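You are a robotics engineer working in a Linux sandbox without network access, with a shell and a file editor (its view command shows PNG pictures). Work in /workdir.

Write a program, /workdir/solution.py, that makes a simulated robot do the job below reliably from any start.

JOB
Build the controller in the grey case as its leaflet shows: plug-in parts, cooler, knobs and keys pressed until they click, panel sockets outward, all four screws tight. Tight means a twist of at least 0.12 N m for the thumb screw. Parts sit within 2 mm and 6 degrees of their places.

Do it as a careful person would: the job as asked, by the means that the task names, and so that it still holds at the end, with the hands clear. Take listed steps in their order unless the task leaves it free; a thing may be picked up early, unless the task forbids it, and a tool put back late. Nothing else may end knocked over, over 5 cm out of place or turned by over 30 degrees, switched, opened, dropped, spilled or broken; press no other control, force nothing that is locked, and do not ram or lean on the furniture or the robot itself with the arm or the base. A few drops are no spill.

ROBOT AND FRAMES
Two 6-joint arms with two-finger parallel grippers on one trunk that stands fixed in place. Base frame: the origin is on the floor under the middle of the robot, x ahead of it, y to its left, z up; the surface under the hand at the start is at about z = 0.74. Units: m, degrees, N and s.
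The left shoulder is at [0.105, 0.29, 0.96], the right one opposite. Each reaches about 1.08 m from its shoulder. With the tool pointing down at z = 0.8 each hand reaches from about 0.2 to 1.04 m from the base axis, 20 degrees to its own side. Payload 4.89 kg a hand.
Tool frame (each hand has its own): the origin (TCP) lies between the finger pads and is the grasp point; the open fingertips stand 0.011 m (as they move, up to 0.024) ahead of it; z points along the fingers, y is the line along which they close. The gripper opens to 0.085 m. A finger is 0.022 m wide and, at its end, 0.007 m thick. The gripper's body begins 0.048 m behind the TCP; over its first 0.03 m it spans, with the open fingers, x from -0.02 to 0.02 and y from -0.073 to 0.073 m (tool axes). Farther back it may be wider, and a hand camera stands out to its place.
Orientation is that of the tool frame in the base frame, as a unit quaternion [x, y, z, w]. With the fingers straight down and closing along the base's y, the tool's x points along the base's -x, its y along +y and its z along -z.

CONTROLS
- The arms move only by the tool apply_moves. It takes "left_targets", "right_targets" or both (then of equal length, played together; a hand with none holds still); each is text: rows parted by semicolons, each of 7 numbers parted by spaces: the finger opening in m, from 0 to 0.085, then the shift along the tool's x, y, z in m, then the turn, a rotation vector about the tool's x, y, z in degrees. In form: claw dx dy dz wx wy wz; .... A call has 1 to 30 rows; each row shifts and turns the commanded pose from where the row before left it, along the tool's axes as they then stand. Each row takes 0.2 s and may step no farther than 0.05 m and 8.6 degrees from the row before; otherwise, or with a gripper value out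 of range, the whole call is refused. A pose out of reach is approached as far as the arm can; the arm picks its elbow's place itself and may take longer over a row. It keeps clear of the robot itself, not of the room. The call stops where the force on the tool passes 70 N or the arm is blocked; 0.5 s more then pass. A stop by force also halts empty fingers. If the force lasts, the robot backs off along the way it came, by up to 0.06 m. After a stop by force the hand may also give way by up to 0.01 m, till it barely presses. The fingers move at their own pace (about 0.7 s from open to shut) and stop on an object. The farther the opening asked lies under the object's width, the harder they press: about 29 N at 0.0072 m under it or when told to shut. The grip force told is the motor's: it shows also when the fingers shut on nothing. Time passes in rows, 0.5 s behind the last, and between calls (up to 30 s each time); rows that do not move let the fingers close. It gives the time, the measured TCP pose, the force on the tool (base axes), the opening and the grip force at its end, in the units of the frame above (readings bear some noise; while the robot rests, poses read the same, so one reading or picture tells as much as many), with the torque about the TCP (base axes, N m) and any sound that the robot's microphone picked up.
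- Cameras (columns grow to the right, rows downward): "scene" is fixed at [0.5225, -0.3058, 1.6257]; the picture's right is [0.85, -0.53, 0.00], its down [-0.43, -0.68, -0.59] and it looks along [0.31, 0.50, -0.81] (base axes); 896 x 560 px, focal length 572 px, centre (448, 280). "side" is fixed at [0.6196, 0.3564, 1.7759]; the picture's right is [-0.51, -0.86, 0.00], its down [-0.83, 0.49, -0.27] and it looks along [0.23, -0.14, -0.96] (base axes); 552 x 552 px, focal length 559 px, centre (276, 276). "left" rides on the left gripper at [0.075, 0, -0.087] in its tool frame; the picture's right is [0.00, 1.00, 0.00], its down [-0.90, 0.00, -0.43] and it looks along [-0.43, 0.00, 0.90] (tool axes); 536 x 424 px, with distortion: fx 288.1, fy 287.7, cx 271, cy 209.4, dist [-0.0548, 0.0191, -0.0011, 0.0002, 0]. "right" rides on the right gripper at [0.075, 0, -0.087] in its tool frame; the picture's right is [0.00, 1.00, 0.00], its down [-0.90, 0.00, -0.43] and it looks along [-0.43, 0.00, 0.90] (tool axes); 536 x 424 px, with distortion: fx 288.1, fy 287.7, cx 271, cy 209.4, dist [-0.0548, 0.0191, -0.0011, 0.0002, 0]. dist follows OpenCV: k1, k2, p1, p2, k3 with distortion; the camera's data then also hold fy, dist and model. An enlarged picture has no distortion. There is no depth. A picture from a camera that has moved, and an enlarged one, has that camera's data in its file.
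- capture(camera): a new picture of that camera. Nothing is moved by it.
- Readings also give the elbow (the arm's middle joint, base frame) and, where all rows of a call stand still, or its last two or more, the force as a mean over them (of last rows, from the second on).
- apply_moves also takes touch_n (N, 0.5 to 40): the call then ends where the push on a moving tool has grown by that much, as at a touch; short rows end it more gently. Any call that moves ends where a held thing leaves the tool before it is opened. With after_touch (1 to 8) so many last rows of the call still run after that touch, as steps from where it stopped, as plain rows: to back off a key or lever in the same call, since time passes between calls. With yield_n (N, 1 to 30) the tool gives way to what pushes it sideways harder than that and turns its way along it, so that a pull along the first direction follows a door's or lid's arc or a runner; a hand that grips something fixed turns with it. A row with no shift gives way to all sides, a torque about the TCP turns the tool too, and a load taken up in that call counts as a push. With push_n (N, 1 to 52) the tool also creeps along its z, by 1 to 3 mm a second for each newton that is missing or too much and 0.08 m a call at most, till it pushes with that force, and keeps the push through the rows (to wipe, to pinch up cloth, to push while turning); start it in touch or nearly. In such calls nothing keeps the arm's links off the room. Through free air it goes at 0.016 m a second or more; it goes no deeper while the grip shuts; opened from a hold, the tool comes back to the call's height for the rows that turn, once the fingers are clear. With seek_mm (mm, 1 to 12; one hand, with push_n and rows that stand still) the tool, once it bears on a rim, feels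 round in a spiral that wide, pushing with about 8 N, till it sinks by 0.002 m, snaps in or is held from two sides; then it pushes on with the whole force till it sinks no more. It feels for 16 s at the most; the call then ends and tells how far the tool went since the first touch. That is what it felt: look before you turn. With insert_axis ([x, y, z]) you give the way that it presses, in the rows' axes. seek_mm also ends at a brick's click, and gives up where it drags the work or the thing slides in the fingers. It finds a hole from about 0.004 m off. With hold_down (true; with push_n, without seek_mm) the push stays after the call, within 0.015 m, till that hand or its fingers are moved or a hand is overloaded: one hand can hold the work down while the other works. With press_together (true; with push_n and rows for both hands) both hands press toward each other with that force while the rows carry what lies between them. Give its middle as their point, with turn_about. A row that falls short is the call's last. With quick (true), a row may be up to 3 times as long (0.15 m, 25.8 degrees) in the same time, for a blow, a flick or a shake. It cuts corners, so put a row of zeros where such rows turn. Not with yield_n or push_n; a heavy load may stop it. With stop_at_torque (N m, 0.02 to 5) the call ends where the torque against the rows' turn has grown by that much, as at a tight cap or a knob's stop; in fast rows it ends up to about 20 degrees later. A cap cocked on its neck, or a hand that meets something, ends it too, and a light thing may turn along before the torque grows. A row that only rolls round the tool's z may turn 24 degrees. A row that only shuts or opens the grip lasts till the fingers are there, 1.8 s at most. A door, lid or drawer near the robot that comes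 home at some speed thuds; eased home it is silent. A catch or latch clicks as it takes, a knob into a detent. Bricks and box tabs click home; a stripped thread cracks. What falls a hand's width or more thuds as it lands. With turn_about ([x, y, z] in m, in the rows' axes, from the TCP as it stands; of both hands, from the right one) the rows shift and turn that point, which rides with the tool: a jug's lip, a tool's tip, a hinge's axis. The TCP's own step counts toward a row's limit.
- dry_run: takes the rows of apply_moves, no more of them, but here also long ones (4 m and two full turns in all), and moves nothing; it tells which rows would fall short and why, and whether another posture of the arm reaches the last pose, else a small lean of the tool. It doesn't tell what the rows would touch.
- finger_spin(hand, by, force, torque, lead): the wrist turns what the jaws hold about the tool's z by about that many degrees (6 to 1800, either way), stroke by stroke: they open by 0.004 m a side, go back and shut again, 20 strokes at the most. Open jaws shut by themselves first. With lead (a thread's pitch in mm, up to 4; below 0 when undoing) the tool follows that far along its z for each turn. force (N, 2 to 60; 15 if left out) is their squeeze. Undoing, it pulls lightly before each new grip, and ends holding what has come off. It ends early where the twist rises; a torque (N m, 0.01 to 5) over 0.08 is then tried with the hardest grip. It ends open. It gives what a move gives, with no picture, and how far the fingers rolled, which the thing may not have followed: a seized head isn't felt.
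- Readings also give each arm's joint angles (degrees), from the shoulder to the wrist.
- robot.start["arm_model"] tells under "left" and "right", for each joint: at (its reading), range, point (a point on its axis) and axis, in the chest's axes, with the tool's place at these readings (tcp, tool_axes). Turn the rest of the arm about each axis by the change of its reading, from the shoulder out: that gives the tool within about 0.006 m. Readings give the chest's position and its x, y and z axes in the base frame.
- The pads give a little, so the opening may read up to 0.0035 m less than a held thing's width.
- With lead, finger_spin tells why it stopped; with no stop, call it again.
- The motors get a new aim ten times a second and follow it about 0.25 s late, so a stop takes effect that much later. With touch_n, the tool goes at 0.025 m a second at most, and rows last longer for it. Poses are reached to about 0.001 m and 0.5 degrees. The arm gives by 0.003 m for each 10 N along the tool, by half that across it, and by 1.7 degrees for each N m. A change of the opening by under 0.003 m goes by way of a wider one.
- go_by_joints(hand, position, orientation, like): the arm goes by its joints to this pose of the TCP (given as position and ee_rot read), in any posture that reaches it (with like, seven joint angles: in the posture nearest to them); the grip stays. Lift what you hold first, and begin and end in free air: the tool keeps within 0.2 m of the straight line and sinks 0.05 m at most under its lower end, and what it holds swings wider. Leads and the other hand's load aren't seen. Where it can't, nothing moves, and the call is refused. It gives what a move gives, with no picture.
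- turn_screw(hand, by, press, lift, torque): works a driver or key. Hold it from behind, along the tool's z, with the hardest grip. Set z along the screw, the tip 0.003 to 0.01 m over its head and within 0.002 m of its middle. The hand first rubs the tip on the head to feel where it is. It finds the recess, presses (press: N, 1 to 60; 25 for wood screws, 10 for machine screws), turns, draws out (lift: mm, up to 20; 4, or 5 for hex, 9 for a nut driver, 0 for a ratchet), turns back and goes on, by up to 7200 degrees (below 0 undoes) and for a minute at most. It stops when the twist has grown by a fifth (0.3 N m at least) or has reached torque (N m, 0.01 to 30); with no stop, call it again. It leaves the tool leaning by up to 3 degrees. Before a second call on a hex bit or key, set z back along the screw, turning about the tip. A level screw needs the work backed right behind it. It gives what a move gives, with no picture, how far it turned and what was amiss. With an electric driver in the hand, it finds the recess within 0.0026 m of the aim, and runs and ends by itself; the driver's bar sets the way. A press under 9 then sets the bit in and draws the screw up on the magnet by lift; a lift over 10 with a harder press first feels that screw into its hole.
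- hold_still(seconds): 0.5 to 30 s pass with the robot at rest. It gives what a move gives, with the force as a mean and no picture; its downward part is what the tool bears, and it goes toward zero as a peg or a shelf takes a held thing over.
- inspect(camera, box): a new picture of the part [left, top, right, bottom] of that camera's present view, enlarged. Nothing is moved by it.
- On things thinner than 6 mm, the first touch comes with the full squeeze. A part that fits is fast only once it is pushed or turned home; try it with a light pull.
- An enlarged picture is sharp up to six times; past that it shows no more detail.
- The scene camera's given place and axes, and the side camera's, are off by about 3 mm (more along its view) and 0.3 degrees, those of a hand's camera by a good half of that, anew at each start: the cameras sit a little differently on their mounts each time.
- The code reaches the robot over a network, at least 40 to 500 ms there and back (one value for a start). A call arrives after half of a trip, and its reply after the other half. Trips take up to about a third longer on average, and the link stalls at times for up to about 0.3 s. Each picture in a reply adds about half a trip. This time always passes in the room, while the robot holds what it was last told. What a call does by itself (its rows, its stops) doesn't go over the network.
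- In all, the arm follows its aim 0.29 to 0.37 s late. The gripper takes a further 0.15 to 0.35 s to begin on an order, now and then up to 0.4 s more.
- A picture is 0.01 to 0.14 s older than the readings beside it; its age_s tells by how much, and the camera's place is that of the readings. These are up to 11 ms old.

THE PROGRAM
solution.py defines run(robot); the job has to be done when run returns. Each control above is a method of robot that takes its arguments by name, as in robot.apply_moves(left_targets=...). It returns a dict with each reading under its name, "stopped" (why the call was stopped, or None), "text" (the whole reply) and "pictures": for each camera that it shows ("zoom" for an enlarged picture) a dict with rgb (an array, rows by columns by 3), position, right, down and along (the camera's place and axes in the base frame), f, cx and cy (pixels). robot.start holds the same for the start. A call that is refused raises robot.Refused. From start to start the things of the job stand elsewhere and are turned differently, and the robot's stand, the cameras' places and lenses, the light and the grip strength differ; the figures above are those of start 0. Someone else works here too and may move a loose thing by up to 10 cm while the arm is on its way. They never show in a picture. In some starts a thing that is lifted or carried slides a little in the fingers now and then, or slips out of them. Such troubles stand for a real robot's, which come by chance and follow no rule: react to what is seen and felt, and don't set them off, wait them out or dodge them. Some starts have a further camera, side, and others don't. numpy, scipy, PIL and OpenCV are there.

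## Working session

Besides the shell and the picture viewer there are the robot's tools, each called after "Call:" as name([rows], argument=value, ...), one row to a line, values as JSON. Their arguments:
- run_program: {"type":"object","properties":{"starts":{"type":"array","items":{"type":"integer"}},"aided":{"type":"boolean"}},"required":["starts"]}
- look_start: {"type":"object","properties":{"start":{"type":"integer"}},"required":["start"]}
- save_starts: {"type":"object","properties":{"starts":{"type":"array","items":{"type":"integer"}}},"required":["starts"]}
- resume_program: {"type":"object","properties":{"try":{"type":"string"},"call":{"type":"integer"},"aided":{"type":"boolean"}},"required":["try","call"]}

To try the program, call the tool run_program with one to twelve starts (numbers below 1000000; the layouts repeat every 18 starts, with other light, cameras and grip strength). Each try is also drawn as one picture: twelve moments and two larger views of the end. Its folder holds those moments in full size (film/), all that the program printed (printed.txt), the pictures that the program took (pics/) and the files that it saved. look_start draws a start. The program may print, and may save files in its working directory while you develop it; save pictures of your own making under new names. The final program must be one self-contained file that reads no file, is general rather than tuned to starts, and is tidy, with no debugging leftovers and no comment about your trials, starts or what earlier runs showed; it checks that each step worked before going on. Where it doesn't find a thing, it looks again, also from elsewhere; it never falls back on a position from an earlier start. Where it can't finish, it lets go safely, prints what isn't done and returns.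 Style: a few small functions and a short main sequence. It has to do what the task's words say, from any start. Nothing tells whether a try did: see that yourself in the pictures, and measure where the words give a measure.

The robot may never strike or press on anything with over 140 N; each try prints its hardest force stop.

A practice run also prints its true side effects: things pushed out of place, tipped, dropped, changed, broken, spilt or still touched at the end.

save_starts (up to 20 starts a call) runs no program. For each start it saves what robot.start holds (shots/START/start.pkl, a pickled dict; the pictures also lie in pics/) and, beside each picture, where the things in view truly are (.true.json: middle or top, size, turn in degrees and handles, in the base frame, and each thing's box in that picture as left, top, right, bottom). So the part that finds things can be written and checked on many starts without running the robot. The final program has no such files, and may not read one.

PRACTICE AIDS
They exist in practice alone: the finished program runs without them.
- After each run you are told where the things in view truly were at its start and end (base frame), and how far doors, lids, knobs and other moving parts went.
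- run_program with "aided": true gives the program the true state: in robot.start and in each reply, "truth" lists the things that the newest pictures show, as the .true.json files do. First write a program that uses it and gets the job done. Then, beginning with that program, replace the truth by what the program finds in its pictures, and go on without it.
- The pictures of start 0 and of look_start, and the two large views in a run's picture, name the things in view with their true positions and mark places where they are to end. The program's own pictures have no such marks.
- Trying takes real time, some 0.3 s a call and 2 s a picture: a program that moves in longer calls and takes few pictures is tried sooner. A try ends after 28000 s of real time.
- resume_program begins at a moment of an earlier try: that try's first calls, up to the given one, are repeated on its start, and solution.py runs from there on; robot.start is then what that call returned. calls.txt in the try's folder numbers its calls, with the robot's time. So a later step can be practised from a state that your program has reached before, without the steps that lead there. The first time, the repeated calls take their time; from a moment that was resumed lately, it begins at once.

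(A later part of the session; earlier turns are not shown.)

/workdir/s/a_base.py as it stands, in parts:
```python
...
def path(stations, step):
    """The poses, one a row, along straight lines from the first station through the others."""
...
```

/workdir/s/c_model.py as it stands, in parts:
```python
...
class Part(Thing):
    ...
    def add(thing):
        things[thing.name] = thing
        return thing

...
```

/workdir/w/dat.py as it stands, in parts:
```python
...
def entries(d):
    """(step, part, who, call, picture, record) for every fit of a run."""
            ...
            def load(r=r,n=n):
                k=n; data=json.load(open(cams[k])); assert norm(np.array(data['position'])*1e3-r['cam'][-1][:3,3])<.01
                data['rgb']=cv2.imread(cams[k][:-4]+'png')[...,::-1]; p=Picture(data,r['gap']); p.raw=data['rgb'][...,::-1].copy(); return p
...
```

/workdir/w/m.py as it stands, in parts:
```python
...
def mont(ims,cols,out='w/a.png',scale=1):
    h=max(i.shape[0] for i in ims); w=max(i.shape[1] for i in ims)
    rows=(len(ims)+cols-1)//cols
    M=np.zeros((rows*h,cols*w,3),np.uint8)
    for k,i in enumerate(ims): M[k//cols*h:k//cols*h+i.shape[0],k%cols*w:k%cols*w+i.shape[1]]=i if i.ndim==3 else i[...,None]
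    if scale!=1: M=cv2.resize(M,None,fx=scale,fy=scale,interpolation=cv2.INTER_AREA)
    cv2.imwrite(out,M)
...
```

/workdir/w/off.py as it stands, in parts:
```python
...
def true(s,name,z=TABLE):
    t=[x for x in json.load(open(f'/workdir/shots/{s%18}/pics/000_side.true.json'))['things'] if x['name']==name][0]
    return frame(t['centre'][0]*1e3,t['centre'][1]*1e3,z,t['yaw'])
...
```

```bash
cd /workdir && ls runs w w/keep w/keep/019 && ls w/keep/019/19 | head -30 && ls w/keep/019/19/pics | tail -5 && cat w/lc w/lg w/dat.py w/off.py w/m.py w/ed.py
```

```text
runs:
002_start7
003_start7
004_start3
005_start0
006_start6
007_start16
008_start3
009_start3
010_start12
010_start14
010_start6
010_start9
011_start14
011_start6
012_start14
012_start6
013_start1
013_start10
013_start12
013_start17
013_start4
013_start6
014_start6
015_start6
016_start6
017_start4
017_start6
018_start19
018_start20
018_start4
018_start6
019_start19
019_start21
019_start23
019_start25
019_start26
019_start27
019_start28
019_start29
019_start30
019_start31
019_start33
019_start35

w:
a.png
an5.py
b.png
c.png
cal4.py
dat.py
dev.py
devlib.py
ed.py
err13.pkl
fb.py
fc.py
fp.py
fr.py
harness.py
keep
lc
lg
m.py
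m0.png
m1.png
m2.png
mont.py
o1.py
o2.py
o3.py
o4.py
o5.py
oc.py
off.py
pfit.py
reach.py
t1.py
t10.py
t2.py
t3.py
t4.py
t5.py
t6.py
t7.py
t8.py
t9.py
tab.py
tools.py
v.png

w/keep:
013_start1
013_start10
013_start12
013_start17
013_start4
013_start6
018
019
036_zoom.json
036_zoom.png
038_zoom.json
038_zoom.png
040_zoom.json
040_zoom.png
043_zoom.json
043_zoom.png

w/keep/019:
19
21
23
25
26
27
28
29
30
31
33
35
calls.txt
fit0007_find.pkl
fit0015_calibrate.pkl
fit0017_look.pkl
fit0028_look.pkl
fit0036_in_hand.pkl
fit0039_look.pkl
fit0040_in_hand.pkl
fit0054_look.pkl
fit0056_look.pkl
fit0057_look.pkl
fit0065_in_hand.pkl
fit0068_look.pkl
fit0069_in_hand.pkl
fit0084_look.pkl
fit0086_look.pkl
fit0087_look.pkl
fit0098_look.pkl
fit0099_look.pkl
fit0104_in_hand.pkl
fit0107_look.pkl
fit0108_in_hand.pkl
fit0122_look.pkl
fit0124_look.pkl
fit0125_look.pkl
fit0133_in_hand.pkl
fit0136_look.pkl
fit0137_in_hand.pkl
fit0150_look.pkl
fit0152_look.pkl
206_zoom.png
207_zoom.json
207_zoom.png
215_zoom.json
215_zoom.png
#!/bin/bash
cd /workdir; W=420 w/lg "$@" | grep -v '\] e \[' | grep -v '\] \. [0-9]* \[[^{]* g [0-9.]*/[0-9]*$' | grep -v "'push_n': 1}" | grep -v "'touch_n': 5} \[.* g [0-9.]*/0$" | sed "s/stopped in row 6 (left hand): //; s/the left tool went since the first touch/went/; s/it sank and bears again, or is held from two sides; the commanded pose is.*/SANK/; s/'hand': 'left', //"
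#!/bin/bash
# lg run [from] [to]: compact log
cd /workdir; awk -v a=${2:-0} -v b=${3:-99999} '{n=substr($1,2)+0; if (n>=a && n<=b) print}' runs/$1*/log.txt | sed -E 's/the force on the tool changed by as much as was asked; the commanded pose now lies on the row.s line, as far along as the tool got/TOUCH/; s/ +/ /g; s/\[ /[/g; s/apply_ //' | cut -c1-${W:-260}
from off import *
import pickle,re
def entries(d):
    """(step, part, who, call, picture, record) for every fit of a run."""
    files=sorted(glob.glob(d+'/pics/*_zoom.json'),key=lambda f:int(os.path.basename(f).split('_')[0]))
    cams=dict(zip([int(l.split()[0]) for l in open(d+'/calls.txt') if 'inspect' in l],files))
    step=part=None
    for l in open(d+'/log.txt'):
        m=re.match(r'\[(\d+) \d+s\] == (\w+) ?(.*)',l)
        if m: step,part=m[2],m[3].strip()
        m=re.match(r'\[(\d+) \d+s\] +fit (\w+)',l)
        if m and m[2]!='find':
            n=int(m[1]); r=pickle.load(open(f'{d}/fit{n:04d}_{m[2]}.pkl','rb'))
            def load(r=r,n=n):
                k=n; data=json.load(open(cams[k])); assert norm(np.array(data['position'])*1e3-r['cam'][-1][:3,3])<.01
                data['rgb']=cv2.imread(cams[k][:-4]+'png')[...,::-1]; p=Picture(data,r['gap']); p.raw=data['rgb'][...,::-1].copy(); return p
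            yield step,part,m[2],n,load,r
def pfit(P,model,par,err,fixed=(),spans=(10,7,5,3,3)):
    names=[k for k in par if k not in fixed]; x=np.array([par[k] for k in names],float); x0=x.copy()
    class A(dict): __getattr__=dict.__getitem__
    ev=lambda x,i:model(A({**par,**dict(zip(names,x))}),i)
    for span in spans:
        J=[];O=[];H=[]
        for i,p in enumerate(P):
            S=ev(x,i); D=[]
            for e in np.eye(len(x)):
                for h in(1e-3,-1e-3):
                    s=ev(x+e*h,i)
                    if len(s.edges)==len(S.edges): break
                D.append((s.edges[:,:3]-S.edges[:,:3])/h)
            D=np.array(D); k=p.shows(S.edges[:,:3],err,S)
            if not k.any(): continue
            c,r=profiles(p,S,np.eye(4),err,Shape(),span); o,h=peaks(c)
            J.append(np.einsum('nj,pnj->np',r[:,:3],D[:,k])); O.append(o); H.append(h)
        J,O,H=map(np.concatenate,(J,O,H)); st=np.zeros(len(x))
        for _ in range(8):
            w=np.clip(H/6-.3,0,1)/(1+((O-J@st)*5/span)**2); N=J.T*w
            st=np.linalg.solve(N@J+.1*np.eye(len(x)),N@O-.1*(x-x0))
        x=x+st
    return dict(zip(names,x)),[ev(x,i) for i in range(len(P))],np.mean(abs(O-J@st)<1)
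def table(R):
    for k in R[0]:
        v=np.array([r[k] for r in R]); print(f'{k}={np.median(v):.2f}({np.std(v):.2f})',end=' ')
    print()
import glob,json,sys,os,time
sys.path.insert(0,'/workdir/w')
for _f in sorted(glob.glob('/workdir/s/[a-e]_*.py')): exec(open(_f).read())
from m import mont
np.set_printoptions(precision=2,suppress=True,linewidth=200)
def pics(d,gaps=None):
    out=[]
    for i,f in enumerate(sorted(glob.glob(d+'/*_zoom.png'))):
        data=json.load(open(f[:-3]+'json')); data['rgb']=cv2.imread(f)[...,::-1]
        p=Picture(data,gaps(i) if gaps else 0); p.raw=data['rgb'][...,::-1].copy(); p.name=os.path.basename(f)[:3]; out.append(p)
    return out
def true(s,name,z=TABLE):
    t=[x for x in json.load(open(f'/workdir/shots/{s%18}/pics/000_side.true.json'))['things'] if x['name']==name][0]
    return frame(t['centre'][0]*1e3,t['centre'][1]*1e3,z,t['yaw'])
def draw(p,shape,pose,error,around=Shape(),im=None):
    im=p.raw.copy() if im is None else im; S=shape.at(pose); k=p.shows(S.edges[:,:3],error,around+S)
    if not k.any(): return im
    c,_=profiles(p,shape,pose,error,around,3); o,h=peaks(c)
    for u,oo,hh in zip(p.project(S.edges[k,:3],error),o,h): cv2.circle(im,(int(u[0]*8),int(u[1]*8)),9,(0,255,0) if abs(oo)<1 and hh>3 else (0,0,255),-1,cv2.LINE_AA,3)
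    return im
def xyz(T): return np.r_[T[:3,3],heading(T)]
G13=lambda i:0 if i<9 else 36
CAL=np.array([10,10,3,0,0,5,2,2,2,.3,.3,.3,.6])
import sys,cv2,glob,numpy as np
def mont(ims,cols,out='w/a.png',scale=1):
    h=max(i.shape[0] for i in ims); w=max(i.shape[1] for i in ims)
    rows=(len(ims)+cols-1)//cols
    M=np.zeros((rows*h,cols*w,3),np.uint8)
    for k,i in enumerate(ims): M[k//cols*h:k//cols*h+i.shape[0],k%cols*w:k%cols*w+i.shape[1]]=i if i.ndim==3 else i[...,None]
    if scale!=1: M=cv2.resize(M,None,fx=scale,fy=scale,interpolation=cv2.INTER_AREA)
    cv2.imwrite(out,M)
if __name__=='__main__':
    d=glob.glob(f'runs/{int(sys.argv[1]):03d}_*')[0]; cols=int(sys.argv[2]); ims=[]; sc=1
    for a in sys.argv[3:]:
        if a[0]=='s': sc=float(a[1:]); continue
        for f in sorted(glob.glob(f'{d}/pics/{int(a):03d}_*.png')):
            im=cv2.imread(f); cv2.putText(im,a,(4,16),0,.55,(0,255,255),1); ims.append(im)
    mont(ims,cols,scale=sc)
def sub(p,a,b,new):
    p='/workdir/'+p; s=open(p).read(); i=s.index(a); j=s.index(b,i) if b else len(s); open(p,'w').write(s[:i]+new+s[j:])
def rep(p,a,new,n=1):
    p='/workdir/'+p; s=open(p).read(); assert a in s,a; assert n==0 or s.count(a)==n,(a,s.count(a)); open(p,'w').write(s.replace(a,new))
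```

View /workdir/start0/pics/000_scene.png

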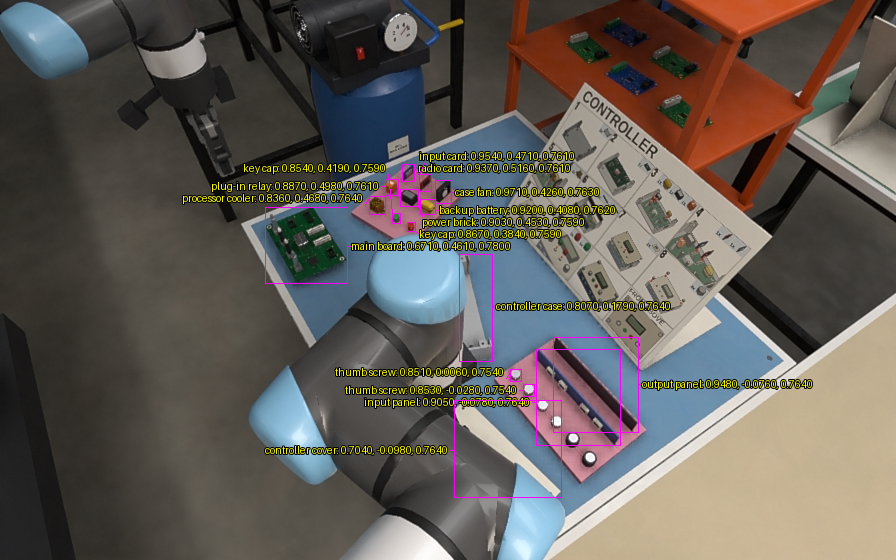

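```bash
cd /workdir && for s in "19 176" "21 208" "23 326" "27 302" "33 278"; do set -- $s; echo "--- $1"; W=330 w/lg 019_start$1 $2 | tail -24 | grep -v '\] e \['; done
```

```text
--- 19
[176 270s] . 1 [918.3 515.8 803.2] f [0.1 0.9 -0.8] g 17.0/0
[177 271s] . 1 [918.5 516. 801.1] f [-0.4 -0.5 0.7] g 17.0/0
[178 272s] . 1 [918.5 515.9 803.2] f [-0.6 -0.2 -0.9] g 17.0/0
[179 273s] . 1 [917.5 515.8 803.1] f [0.7 0. -0.2] g 17.0/0
[180 274s] . 1 {'touch_n': 5} [917.4 515.7 783.1] f [0.8 -0.2 -0.3] g 17.0/0
[181 276s] . 1 [917.3 516.2 783. ] f [-0.9 0.6 -0.1] g 8.1/28
[181 276s] grasp [0.28 -0.26 0.55 -0.13 0.09 -0.05]
[182 276s] fit in_hand [-0.65 -0.11 -0. -0. -0. 0. ] 0.74 
[183 278s] . 4 [918. 515.8 798.2] f [0.6 0.3 0. ] g 8.1/28
[183 278s] == place blue card
[184 280s] . 13 [843.3 405.4 874.4] f [1.1 1.7 -2.4] g 0.1/23 stopped in row 8 (left hand): the held thing left the tool; the commanded pose is now the measured one
[184 280s] TROUBLE the arm was stopped on its way
[184 280s] real 426
--- 21
[208 320s] . 18 [810.9 476.9 843.6] f [0.4 0. -0.3] g 30.7/0
[209 320s] fit look [-1.09 0.81 0. 0. 0. -0.04] 1.00 
[210 320s] fit look [0.52 0.34 0. 0. 0. -0.47] 0.96 
[211 322s] . 1 [811.9 477.6 809.1] f [0.1 -0.4 0. ] g 30.7/0
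[212 323s] . 1 [811.9 477.3 809.1] f [0.1 -0.2 -0.8] g 30.7/0
[213 324s] . 1 [812.4 476.7 807. ] f [-0.3 0.8 0.5] g 30.7/0
[214 325s] . 1 [812.6 475.7 808.4] f [-0.5 0.3 -0.1] g 30.7/0
[215 327s] . 1 {'touch_n': 5} [812.5 475.7 787.1] f [0.4 1. 0.8] g 30.7/0
[216 328s] . 1 [812.4 475.7 787.2] f [-0.9 0.3 0.4] g 22.0/26
[216 328s] grasp [0.45 0.28 -0.04 -0.14 0.09 0.13]
[217 328s] fit in_hand [-0.49 -0.31 -0. 0. 0. 0. ] 0.53 
[218 330s] . 4 [812.3 475.6 803. ] f [0.3 0. -0.3] g 22.0/26
[218 330s] == place cooler
[219 333s] . 13 [724.5 263.4 873. ] f [1.1 1.8 -1.7] g 0.0/21 heard: thud stopped in row 10 (left hand): the held thing left the tool; the commanded pose is now the measured one
[219 333s] TROUBLE the arm was stopped on its way
[219 333s] real 507
--- 23
[326 545s] fit look [-0.1 -0.21 0. 0. 0. 0.08] 1.00 
[327 545s] fit look [0.02 0.34 0. 0. 0. -0. ] 1.00 
[328 548s] . 1 [867. 148.6 818.5] f [0.2 -0.4 0.2] g 10.8/0
[329 549s] . 1 [868.3 149.1 817.1] f [-0.6 0.2 -0.1] g 10.8/0
[330 550s] . 1 [868.4 149.2 816.1] f [0.5 0.5 0.4] g 10.8/0
[331 551s] . 1 [868. 148.1 817.1] f [-0.1 0.3 -0.4] g 10.8/0
[332 552s] . 1 [869.2 148.7 815.1] f [0.5 0.1 -0.7] g 10.8/0
[333 554s] . 1 {'touch_n': 5} [871.1 147.5 797.6] f [-0.8 -1.2 -0.3] g 10.8/0
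[334 556s] . 1 [871. 147.5 797.3] f [0.8 1.1 1.1] g 2.4/35
[334 556s] grasp [-1.22 1.35 -1.54 0.08 0.08 0.21]
[335 556s] fit in_hand [-0. -0.56 0. 0. -0. 0. ] 0.96 
[336 558s] . 4 [871.9 149.2 811.8] f [0.5 -0.3 -0.8] g 2.4/34
[336 558s] == place blue panel
[337 560s] . 11 [752.2 160.4 874.2] f [0.2 0.2 -2.1] g 0.0/33 stopped in row 7 (left hand): the held thing left the tool; the commanded pose is now the measured one
[337 560s] TROUBLE the arm was stopped on its way
[337 560s] real 847
--- 27
[302 432s] fit look [-0.01 0.37 0. 0. 0. -0.04] 1.00 
[303 432s] fit look [0.11 0.25 0. 0. 0. -0.01] 0.90 
[304 434s] . 1 [870.2 147.6 816.1] f [-0.2 -0.7 -0.9] g 10.6/0
[305 435s] . 1 [870.1 147.7 815.7] f [-0.5 -1.1 0.2] g 10.6/0
[306 436s] . 1 [870.1 147.7 815.7] f [0.5 -0.3 -0.9] g 10.6/0
[307 437s] . 1 [871.1 148.2 816.7] f [0.3 0.5 0.5] g 10.6/0
[308 438s] . 1 {'touch_n': 5} [872. 150. 795.1] f [-0.6 -0.3 0.6] g 10.6/0
[309 440s] . 1 [871.9 150. 795.1] f [-0.8 0.3 0. ] g 2.4/22
[309 440s] grasp [0.91 0.35 0.41 0.08 0.08 0.1 ]
[310 440s] fit in_hand [-1.29 0.29 -0. -0. 0. 0. ] 1.00 
[311 442s] . 4 [872.1 150.4 811.3] f [-0.5 -0.3 0.2] g 0.0/22
[311 442s] == place blue panel
[312 442s] . 11 [872. 150.8 810.9] f [0. 1. -0.1] g 0.0/22 stopped in row 2 (left hand): the held thing left the tool; the commanded pose is now the measured one
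[312 442s] TROUBLE the arm was stopped on its way
[312 442s] real 709
--- 33
[278 427s] fit look [-0. 2.32 0. 0. 0. 0.12] 0.54 
[278 427s] == fetch blue panel
[279 430s] . 7 [874.2 150.6 848.3] f [-0.5 0.2 0.2] g 10.9/0
[280 430s] fit look [-0.09 0.19 0. 0. 0. 0.04] 1.00 
[281 430s] fit look [-0.06 -0.08 0. 0. 0. -0.06] 1.00 
[282 431s] . 1 [874.1 151.6 816. ] f [-0.4 -0.6 0. ] g 10.9/0
[283 432s] . 1 [875.2 150.9 816.3] f [0.6 -1. -0.1] g 10.9/0
[284 434s] . 1 {'touch_n': 5} [875.7 151.1 794.5] f [1. 0.2 0.6] g 10.9/0
[285 435s] . 1 [876.1 151.4 794.3] f [1.7 -0.6 0.2] g 2.4/38
[285 435s] grasp [0.82 0.13 0.69 -0.33 -0.16 0.01]
[286 435s] fit in_hand [0.54 -0.33 0. 0. -0. -0. ] 0.96 
[287 437s] . 4 [876. 150.7 809.2] f [0. 0. -1.1] g 2.4/38
[287 437s] == place blue panel
[288 439s] . 11 [748.7 168.7 870.1] f [1.7 -0.3 -2.5] g 0.2/35 stopped in row 8 (left hand): the held thing left the tool; the commanded pose is now the measured one
[288 439s] TROUBLE the arm was stopped on its way
[288 439s] real 714
```

```bash
cd /workdir && ls runs/019_start23 | grep -v '^fit\|^state' ; ls runs/019_start23/film; tail -5 runs/019_start23/calls.txt; cat runs/019_start23/printed.txt | head; python3 -c "
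import json
d=json.load(open('shots/0/pics/000_side.true.json'))
for t in d['things']: print({k:v for k,v in t.items() if k!='box'})
"
```

```text
calls.txt
film
film.png
log.txt
pics
printed.txt
solution.py
00_0s.png
01_31s.png
02_60s.png
03_86s.png
04_110s.png
05_139s.png
06_196s.png
07_244s.png
08_303s.png
09_376s.png
10_469s.png
11_561s.png
333 554.1 s apply_moves
334 555.9 s apply_moves
335 556.3 s inspect
336 558.3 s apply_moves
337 560.5 s apply_moves
TROUBLE the arm was stopped on its way
{'name': 'controller case', 'centre': [0.807, 0.179, 0.764], 'size': [0.2, 0.148, 0.048], 'yaw': -112.0, 'tilt': 0, 'foot_top_z': [0.74, 0.788]}
{'name': 'main board', 'centre': [0.671, 0.461, 0.78], 'size': [0.164, 0.104, 0.053], 'yaw': -91.0, 'tilt': 0, 'foot_top_z': [0.754, 0.807]}
{'name': 'case fan', 'centre': [0.971, 0.426, 0.763], 'size': [0.01, 0.04, 0.04], 'yaw': -70.0, 'tilt': 0, 'foot_top_z': [0.743, 0.783]}
{'name': 'input panel', 'centre': [0.905, -0.078, 0.764], 'size': [0.187, 0.007, 0.042], 'yaw': -87.0, 'tilt': 1, 'foot_top_z': [0.743, 0.785]}
{'name': 'output panel', 'centre': [0.948, -0.076, 0.764], 'size': [0.187, 0.007, 0.042], 'yaw': -87.0, 'tilt': 1, 'foot_top_z': [0.743, 0.785]}
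{'name': 'controller cover', 'centre': [0.704, -0.098, 0.764], 'size': [0.2, 0.148, 0.02], 'yaw': -79.0, 'tilt': 0, 'foot_top_z': [0.754, 0.774]}
{'name': 'plug-in relay', 'centre': [0.887, 0.498, 0.761], 'size': [0.021, 0.016, 0.029], 'yaw': 20.0, 'tilt': 0, 'foot_top_z': [0.747, 0.776]}
{'name': 'power brick', 'centre': [0.903, 0.453, 0.759], 'size': [0.032, 0.02, 0.025], 'yaw': -70.0, 'tilt': 0, 'foot_top_z': [0.747, 0.772]}
{'name': 'radio card', 'centre': [0.937, 0.516, 0.761], 'size': [0.008, 0.036, 0.028], 'yaw': -70.0, 'tilt': 0, 'foot_top_z': [0.747, 0.775]}
{'name': 'input card', 'centre': [0.954, 0.471, 0.761], 'size': [0.008, 0.036, 0.028], 'yaw': 110.0, 'tilt': 0, 'foot_top_z': [0.747, 0.775]}
{'name': 'backup battery', 'centre': [0.92, 0.408, 0.762], 'size': [0.029, 0.015, 0.031], 'yaw': -70.0, 'tilt': 0, 'foot_top_z': [0.747, 0.778]}
{'name': 'processor cooler', 'centre': [0.836, 0.468, 0.764], 'size': [0.042, 0.022, 0.022], 'yaw': -70.0, 'tilt': 0, 'foot_top_z': [0.753, 0.775]}
{'name': 'key cap', 'centre': [0.854, 0.419, 0.759], 'size': [0.015, 0.015, 0.013], 'yaw': -70.0, 'tilt': 0, 'foot_top_z': [0.753, 0.766]}
{'name': 'key cap', 'centre': [0.867, 0.384, 0.759], 'size': [0.015, 0.015, 0.013], 'yaw': -70.0, 'tilt': 0, 'foot_top_z': [0.753, 0.766]}
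{'name': 'thumb screw', 'centre': [0.851, 0.006, 0.754], 'size': [0.016, 0.016, 0.022], 'yaw': -87.0, 'tilt': 0, 'foot_top_z': [0.743, 0.765]}
{'name': 'thumb screw', 'centre': [0.853, -0.028, 0.754], 'size': [0.016, 0.016, 0.022], 'yaw': -87.0, 'tilt': 0, 'foot_top_z': [0.743, 0.765]}
```

```bash
cd /workdir && cat > w/v1.py <<'E'
from dat import *
ims=[]
seen=set()
for step,part,who,n,load,r in entries('w/keep/019/35'):
    if step=='fetch' and who=='in_hand' or (step=='fetch' and who=='look'):
        seen.add((part,who)); 
        ims.append((part,who,n,load))
last={}
for part,who,n,load in ims:
    if who=='look': last[part]=load
out=[]
for k,l in last.items():
    im=l().raw; cv2.putText(im,k,(4,18),0,.7,(0,255,255),2); out.append(im)
mont(out[:12],4,'w/a.png',0.8)
print(list(last),out[0].shape)
E
python3 w/v1.py; python3 - <<'E'
import json
for s in range(18):
    d=json.load(open(f'/workdir/shots/{s}/pics/000_side.true.json')) if __import__('os').path.exists(f'/workdir/shots/{s}/pics/000_side.true.json') else None
    if d:
        y={t['name']:t['yaw'] for t in d['things']}
        b=y.get('power brick',0)
        print(s,{k[:9]:round((v-b)%360) for k,v in y.items() if k in('case fan','plug-in relay','radio card','input card','backup battery','processor cooler','key cap')})
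E
```

```text
['board', 'battery', 'power brick', 'relay', 'red card', 'blue card', 'fan', 'cooler', 'black panel', 'blue panel', 'cover', 'screw 1', 'screw 2', 'screw 3', 'screw 4', 'left knob', 'right knob', 'red key', 'green key'] (421, 536, 3)
0 {'case fan': 0, 'plug-in r': 90, 'radio car': 0, 'input car': 180, 'backup ba': 0, 'processor': 0, 'key cap': 0}
1 {'case fan': 0, 'plug-in r': 90, 'radio car': 0, 'input car': 180, 'backup ba': 0, 'processor': 0, 'key cap': 0}
2 {'case fan': 0, 'plug-in r': 90, 'radio car': 0, 'input car': 180, 'backup ba': 0, 'processor': 0, 'key cap': 0}
3 {'case fan': 0, 'plug-in r': 90, 'radio car': 0, 'input car': 180, 'backup ba': 0, 'processor': 0, 'key cap': 0}
4 {'case fan': 0, 'plug-in r': 90, 'radio car': 0, 'input car': 180, 'backup ba': 0, 'processor': 0, 'key cap': 0}
5 {'case fan': 0, 'plug-in r': 90, 'radio car': 0, 'input car': 180, 'backup ba': 0, 'processor': 0, 'key cap': 0}
6 {'case fan': 0, 'plug-in r': 90, 'radio car': 0, 'input car': 180, 'backup ba': 0, 'processor': 0, 'key cap': 0}
7 {'case fan': 0, 'plug-in r': 90, 'radio car': 0, 'input car': 180, 'backup ba': 0, 'processor': 0, 'key cap': 0}
8 {'case fan': 0, 'plug-in r': 90, 'radio car': 0, 'input car': 180, 'backup ba': 0, 'processor': 0, 'key cap': 0}
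9 {'case fan': 0, 'plug-in r': 90, 'radio car': 0, 'input car': 180, 'backup ba': 0, 'processor': 0, 'key cap': 0}
10 {'case fan': 0, 'plug-in r': 90, 'radio car': 0, 'input car': 180, 'backup ba': 0, 'processor': 0, 'key cap': 0}
11 {'case fan': 0, 'plug-in r': 90, 'radio car': 0, 'input car': 180, 'backup ba': 0, 'processor': 0, 'key cap': 0}
12 {'case fan': 0, 'plug-in r': 90, 'radio car': 0, 'input car': 180, 'backup ba': 0, 'processor': 0, 'key cap': 0}
13 {'case fan': 0, 'plug-in r': 90, 'radio car': 0, 'input car': 180, 'backup ba': 0, 'processor': 0, 'key cap': 0}
14 {'case fan': 0, 'plug-in r': 90, 'radio car': 0, 'input car': 180, 'backup ba': 0, 'processor': 0, 'key cap': 0}
15 {'case fan': 0, 'plug-in r': 90, 'radio car': 0, 'input car': 180, 'backup ba': 0, 'processor': 0, 'key cap': 0}
16 {'case fan': 0, 'plug-in r': 90, 'radio car': 0, 'input car': 180, 'backup ba': 0, 'processor': 0, 'key cap': 0}
17 {'case fan': 0, 'plug-in r': 90, 'radio car': 0, 'input car': 180, 'backup ba': 0, 'processor': 0, 'key cap': 0}
```

View /workdir/w/a.png

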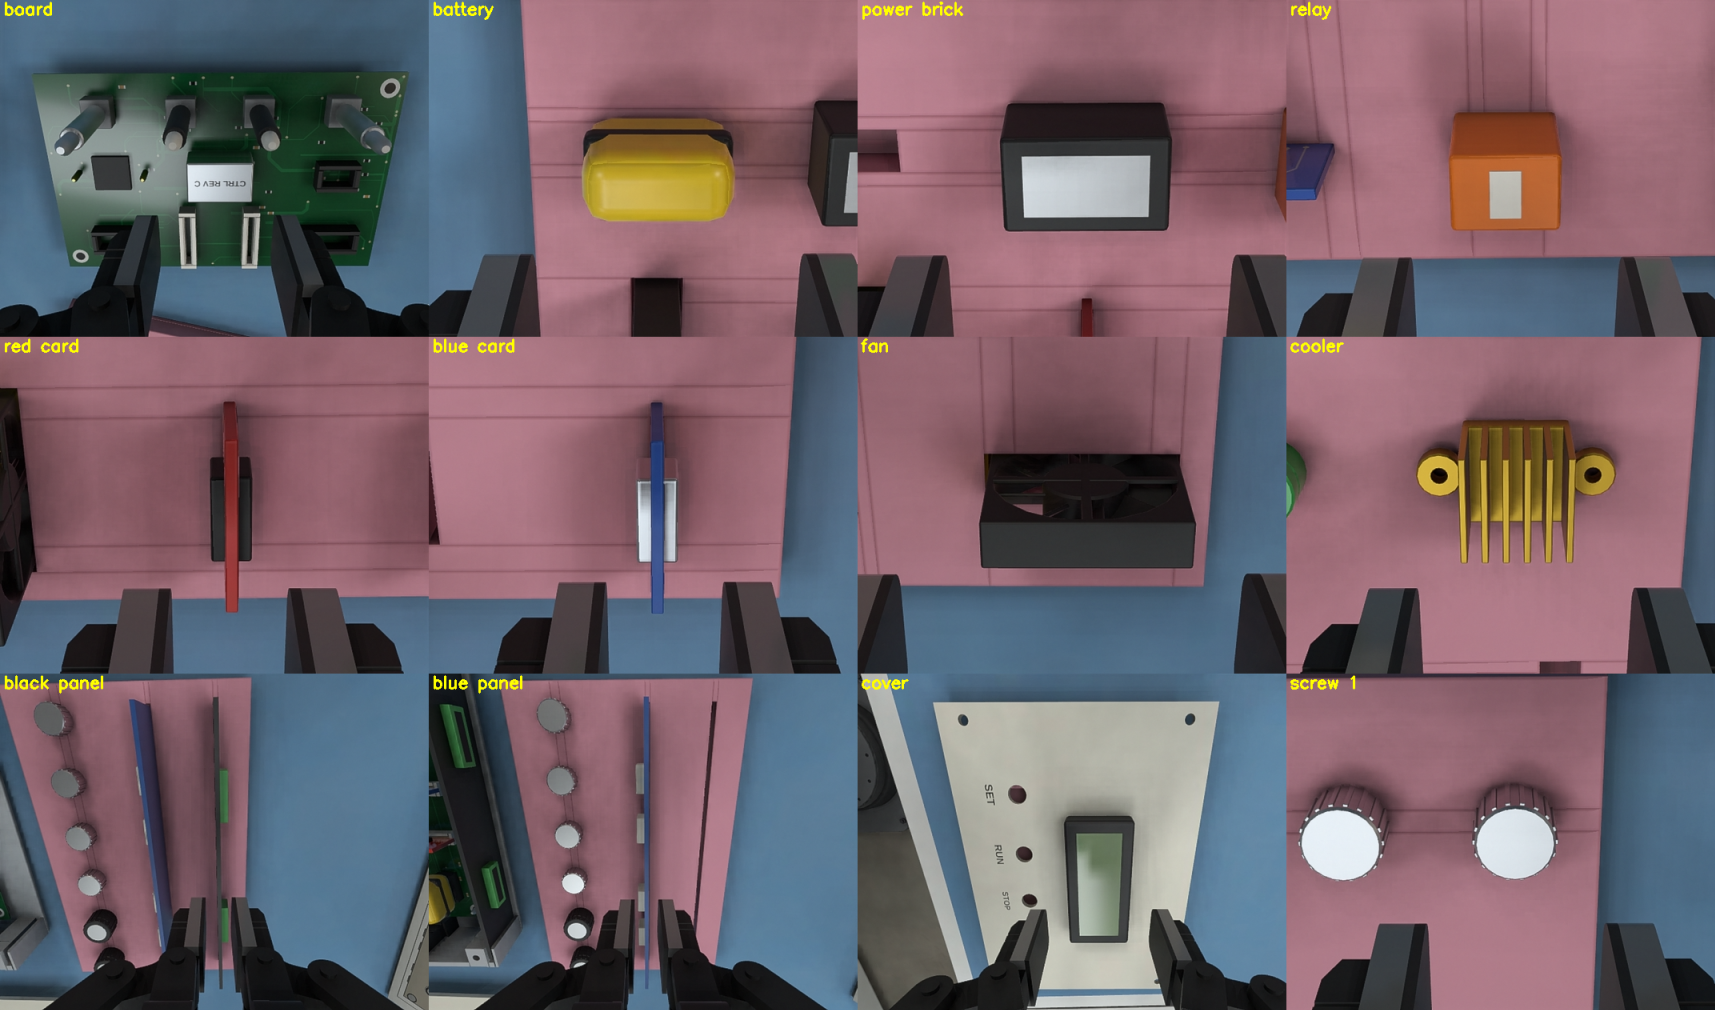

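```bash
cd /workdir && grep -n '== \(fetch\|place\) \(fan\|cooler\)' runs/019_start25/log.txt; W=300 w/lg 019_start25 195 235 | grep -v '\] e \[' | head -60; python3 - <<'E'
import pickle
s=pickle.load(open('/workdir/shots/0/start.pkl','rb'))
print(s['arm_model']['left'])
E
python3 -c "
import json
d=json.load(open('/workdir/shots/3/pics/000_scene.true.json'))
print(d.keys()); print([t['name'] for t in d['things']])
"
```

```text
330:[184 299s] == fetch fan
351:[195 314s] == place fan
373:[207 338s] == fetch cooler
390:[216 350s] == place cooler
[195 314s] . 4 [932.6 404.6 803.2] f [0.2 0. 0.5] g 39.9/42
[195 314s] == place fan
[196 317s] . 14 [689.9 130.9 851.9] f [-0.4 1. -0.2] g 39.9/43
[197 317s] fit look [-0.28 -0.61 0. 0. 0. 0.53] 0.97 
[198 317s] fit in_hand [1.2 0.2 0. -0. -0. -0. ] 0.65 
[199 319s] . 1 [690.3 133.3 851.9] f [0.7 0. -0.7] g 39.9/42
[200 320s] . 3 [690.1 134.3 810.5] f [-0.5 0.8 4.1] g 39.9/42
[201 321s] . 1 [690.3 132. 810.5] f [-1.2 3.6 4.4] g 39.9/42
[201 321s] over [0.38 0.04 -21.8 0. 0.16 -0.07]
[202 324s] . 10 {'push_n': 10} [690.3 132.1 810.5] f [-3.8 4.1 9.3] g 39.9/43
[203 327s] . 8 {'push_n': 1} [690.4 131.9 810.5] f [-0.6 2.7 0.6] g 39.9/43
[203 327s] light [0.28 0.14 -21.8 0. 0.16 -0.15] 0
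[204 335s] . 10 {'push_n': 12, 'seek_mm': 3} [690.2 136.1 804.1] f [0.4 0. 0.5] g 39.9/42 the left tool went since the first touch: [-0.0002, 0.004, -0.0067] stopped in row 10 (left hand): it sank and bears again, or is held from two sides; the commanded pose is now the measured one
[204 335s] seek [4.48 -0.1 -15.4 -0.17 -0.65 0.66] 0
[205 337s] . 1 [690.2 136.1 804.1] f [-0.6 -1. 1. ] g 47.4/0
[206 338s] . 3 [690.1 135.2 854.5] f [0.3 0.4 0.2] g 47.4/0
[207 338s] fit look [1.83 -1.36 0. 0. 0. -1.32] 0.25 
[207 338s] == fetch cooler
[208 342s] . 14 [832.8 498.3 840.2] f [-0.2 0.3 -0.3] g 30.8/0
[209 342s] fit look [-0.34 -0.13 0. 0. 0. 0.01] 1.00 
[210 342s] fit look [-0.04 0.1 0. 0. 0. -0.03] 0.99 
[211 344s] . 1 [833.9 499.6 808. ] f [-0.3 0.4 -0.1] g 30.8/0
[212 345s] . 1 [833.9 499.7 807.8] f [-0.3 -0.2 0.6] g 30.8/0
[213 347s] . 1 {'touch_n': 5} [833.2 498.5 786.2] f [0.5 -0.4 -1.1] g 30.8/0
[214 348s] . 1 [833.2 498.5 786.3] f [0.1 0.4 0.5] g 21.8/43
[214 348s] grasp [-0.21 -0.79 1.26 -0.11 0.01 0.12]
[215 348s] fit in_hand [0.72 0.1 0. -0. -0. 0. ] 0.81 
[216 350s] . 4 [832.7 498.8 802.3] f [-0.2 -0.5 -0.5] g 21.8/43
[216 350s] == place cooler
[217 354s] . 14 [688. 165.9 848.7] f [0.8 -0.3 0.4] g 21.8/43
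[218 354s] fit look [1.11 0.18 0. 0. 0. -0.23] 0.82 
[219 354s] fit in_hand [-0.01 0. -0. 0. 0. 0. ] 0.83 
[220 356s] . 4 [687.5 165.5 799.6] f [0.2 -1.3 -0.5] g 21.8/43
[221 357s] . 1 [687.7 164.5 798.5] f [-0.3 -0.8 -1.1] g 21.8/42
[222 358s] . 1 [687.7 164.6 797.4] f [-0.7 0.5 -0.4] g 21.8/43
[223 359s] . 1 [686.5 164.3 798. ] f [0.8 -0.4 -0.3] g 21.8/43
[224 360s] . 1 [686.4 165.4 797.2] f [-0.1 0.3 -0.5] g 21.8/43
[224 360s] over [0.27 0.3 -10. -0.23 0.11 0.02]
[225 363s] . 10 {'push_n': 10} [686.4 166. 788.2] f [-3. 3.3 9. ] g 21.8/43 heard: snap
[226 366s] . 8 {'push_n': 1} [686.4 166. 788.2] f [-2. 2.1 1.2] g 21.8/42
[226 366s] light [0.28 0.9 -1. 0.12 0.11 0.02] 1
[227 367s] . 1 [686.8 164.9 788.2] f [-0.5 -0.5 0.3] g 29.7/0
[228 369s] . 3 [686.4 164.6 838.3] f [-0.5 0.4 -0.7] g 29.7/0
[229 369s] fit look [0.27 0.17 0. 0. 0. -0.26] 0.88 
[229 369s] == bring_panel_pad
[230 372s] . 10 [862.7 -65.7 881.5] f [0.6 0.5 -0.4] g 29.7/0
[231 372s] fit look [1.86 -0.65 0. 0. 0. -0.16] 0.98 
[231 372s] == slide panel pad
[232 377s] . 16 [945.7 23.1 869.3] f [0.1 -0.3 -0.5] g 0.0/34 R [914.5 -217.6 873.2] [-0.6 0. -0.9]
[233 380s] . 7 [946.8 23.5 770.7] f [0.2 0.4 0.2] g 0.0/34 R [914.2 -216.8 772.1] [0. 0.4 -0.1]
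[234 380s] . 1 [946.1 16.4 771.2] f [1.5 5.7 -1.5] g 0.0/34 R [915.2 -210.1 772. ] [-0.9 -3.2 -0.6]
[235 382s] . 1 [946.2 15.9 771.2] f [-0.2 10.3 -1.3] g 0.0/35 R [915.9 -209.8 772.4] [-2.6 -7.1 0.4]
{'at': [-19.23, 4.16, 0.0, 102.19, 106.35, 90.0, -19.24], 'range': [[-170.0, 170.0], [-95.0, 112.0], [0.0, 0.0], [2.0, 164.0], [-66.0, 273.0], [-170.0, 170.0], [-175.0, 175.0]], 'point': [[0.06, 0.42, 0.0], [0.1055, 0.2897, 0.0], [0.1055, 0.2897, 0.0], [0.0914, 0.4236, 0.4239], [0.4466, 0.5475, 0.3135], [0.4884, 0.4276, 0.3135], [0.5828, 0.4605, 0.2135]], 'axis': [[0.0, 0.0, -1.0], [-0.3294, 0.9442, 0.0], [0.0, 0.0, 0.0], [-0.3294, 0.9442, 0.0], [0.3294, -0.9442, 0.0], [0.9442, 0.3294, -0.0001], [0.0001, 0.0001, 1.0]], 'slides': [False, False, False, False, False, False, False], 'tcp': [0.5828, 0.4605, 0.0715], 'tool_axes': [[-1.0, 0.0002, 0.0001], [0.0002, 1.0, -0.0001], [-0.0001, -0.0001, -1.0]]}
dict_keys(['time_s', 'things'])
['controller case', 'main board', 'case fan', 'input panel', 'output panel', 'controller cover', 'plug-in relay', 'power brick', 'radio card', 'input card', 'backup battery', 'processor cooler', 'key cap', 'key cap', 'thumb screw', 'thumb screw']
```

```bash
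cd /workdir && W=200 w/lg 019_start25 184 195 | grep -v '\] e \['; grep -h 'grasp \[' runs/019_*/log.txt | awk '{gsub(/[\[\]]/," "); if ($4>1.5||$4<-1.5||$5>1.5||$5<-1.5||$6>1.5||$6<-1.5) print}' | head -20; cat w/t10.py
```

```text
[184 299s] fit look [0.41 0.55 0. 0. 0. -0.54] 0.86 
[184 299s] == fetch fan
[185 303s] . 16 [932.2 405.9 843.2] f [-0.1 0.6 -0.4] g 48.8/0
[186 303s] fit look [0.78 -0.08 0. 0. 0. -0.21] 1.00 
[187 303s] fit look [-0.22 0.35 0. 0. 0. 0.39] 0.76 
[188 305s] . 1 [932.7 406. 810.1] f [0.2 -0.3 -0.2] g 48.8/0
[189 306s] . 1 [932.4 405.9 810. ] f [-0.8 -0.4 0.8] g 48.8/0
[190 307s] . 1 [932.3 405.9 807.7] f [-0.1 -0.6 -0.4] g 48.8/0
[191 308s] . 1 [932.8 404.8 809. ] f [1.2 0.3 0.2] g 48.8/0
[192 309s] . 1 {'touch_n': 5} [932.6 403.8 786.5] f [-1. -0.7 -0.6] g 48.8/0
[193 312s] . 1 [932.6 403.9 786.7] f [0.3 -0.2 -0.2] g 39.9/43
[193 312s] grasp [-1.43 -0.57 1.32 0. 0. -0.15]
[194 312s] fit in_hand [0.52 0.07 -0. 0. 0. 0. ] 0.12 
[195 314s] . 4 [932.6 404.6 803.2] f [0.2 0. 0.5] g 39.9/42
[195 314s] == place fan
 143 222s  grasp  -0.18 -0.16  2.46 -0.02  0.11  0.02 
 103 195s  grasp   1.18 -0.46  2.09  0.12  0.22  0.01 
 208 350s  grasp  -0.11 -0.28 -2.31  0.23  0.11  0.2  
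 334 556s  grasp  -1.22  1.35 -1.54  0.08  0.08  0.21 
 247 409s  grasp  -0.24 -1.11 -1.57 -0.32  0.16 -0.18 
 273 444s  grasp   1.31  1.43  1.53 -0.08  0.24  0.01 
 296 480s  grasp   1.44 -0.46  2.82  0.07  0.09  0.08 
 146 245s  grasp  -0.49 -0.43  1.99  0.18  0.31  0.14 
 253 421s  grasp  -0.34  0.42  1.86  0.16 -0.    0.07 
 138 196s  grasp  -1.87  1.07 -0.48 -0.13 -0.22 -0.08 
 197 272s  grasp  -0.61  0.09 -2.46  0.02  0.11  0.24 
 247 342s  grasp  -0.38  0.15  3.14  0.07 -0.25  0.05 
 281 401s  grasp   1.53 -0.49  1.81  0.24  0.08 -0.1  
 35 69s  grasp  -0.76 -2.06 -2.13  0.23 -0.04  0.09 
 61 112s  grasp  -1.07  1.76 -1.05  0.12 -0.11  0.03 
 119 196s  grasp  -0.11  0.65  1.89 -0.16 -0.01 -0.35 
 150 240s  grasp  -0.71 -1.45  2.61  0.    0.    0.12 
 252 469s  grasp  1.76 1.09 0.71 0.16 0.   0.26 
 300 556s  grasp   0.36 -0.3   1.6  -0.27  0.22 -0.18 
 109 180s  grasp   0.4  -0.39 -1.98 -0.22 -0.05  0.   
MOUNT=frame(75,0,-87)@np.array([[0,-.9027,-.4302,0],[1,0,0,0],[0,-.4302,.9027,0],[0,0,0,1]])
def viewpose(pt,yaw,lean,dist):
    T=tool(0,0,0,yaw,lean); C=T@MOUNT
    return frame(*(np.array(pt)-dist*C[:3,2]-C[:3,3]))@T
def run(robot):
    L=Hand(robot,'left'); Q=Hand(robot,'right'); st=robot.start
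    def shot(k=1,v=209,u=271): 
        w,h=268/k,212/k; u=np.clip(u,w,536-w); v=np.clip(v,h,424-h)
        robot.inspect(camera='left',box=[int(u-w),int(v-h),int(u+w),int(v+h)])
    Q.move(tool(400,-500,1050))
    for y in(450,180,-60): L.move(tool(700,y,1130,0,3),opening=0,rest=2); shot()
    C=truth(st,'controller cover'); 
    for yaw in(0,70): L.move(viewpose(carried(C,[0,0,20]),heading(C)+90+yaw,0,230),rest=2); shot(1.5,170)
    B=truth(st,'main board'); L.move(tool(680,300,980))
    for yaw,lean,d in((-90,15,230),(0,-10,200),(90,15,230),(150,-5,260)): L.move(viewpose(carried(B,[0,0,20]),yaw,lean,d),rest=2); shot(1.5,170)
    L.move(tool(700,430,950))
    P=truth(st,'power brick')
    for x,y,yaw,lean in((0,0,90,0),(-48,0,180,0),(0,54,90,5),(30,-58,90,0)):
        L.move(P@tool(x,y,95,yaw,lean),opening=36,rest=2); shot(2,190)
    K=truth(st,'controller case')
    for yaw,lean in((90,5),(0,0)): L.move(viewpose(carried(K,[0,0,20]),heading(K)+yaw,lean,240),rest=2); shot(1.4,170)
    R=truth(st,'input panel')
    L.move(viewpose(carried(R,[0,0,20]),-20,15,250),rest=2); shot(1.4,170)
    if abs(B[1,3]-396)<2:
        for yaw in(20,160):
            L.move(raised(L.aim,40),viewpose(carried(P,[-10,54,25]),heading(P)+yaw,15,190),rest=2)
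            for u in(210,271,330): shot(5,209,u)
        L.move(raised(L.aim,40),viewpose(carried(B,[0,31,22]),heading(B)+90,-20,170),rest=2); shot(3.5)
        L.move(viewpose(carried(B,[0,31,22]),heading(B)+0,-10,170),rest=2); shot(3.5)
        L.move(tool(800,150,950,0,50),rest=2); shot(1)
        for u in(150,240,330,420):
            for v in(120,190,260): shot(5,v,u)
```

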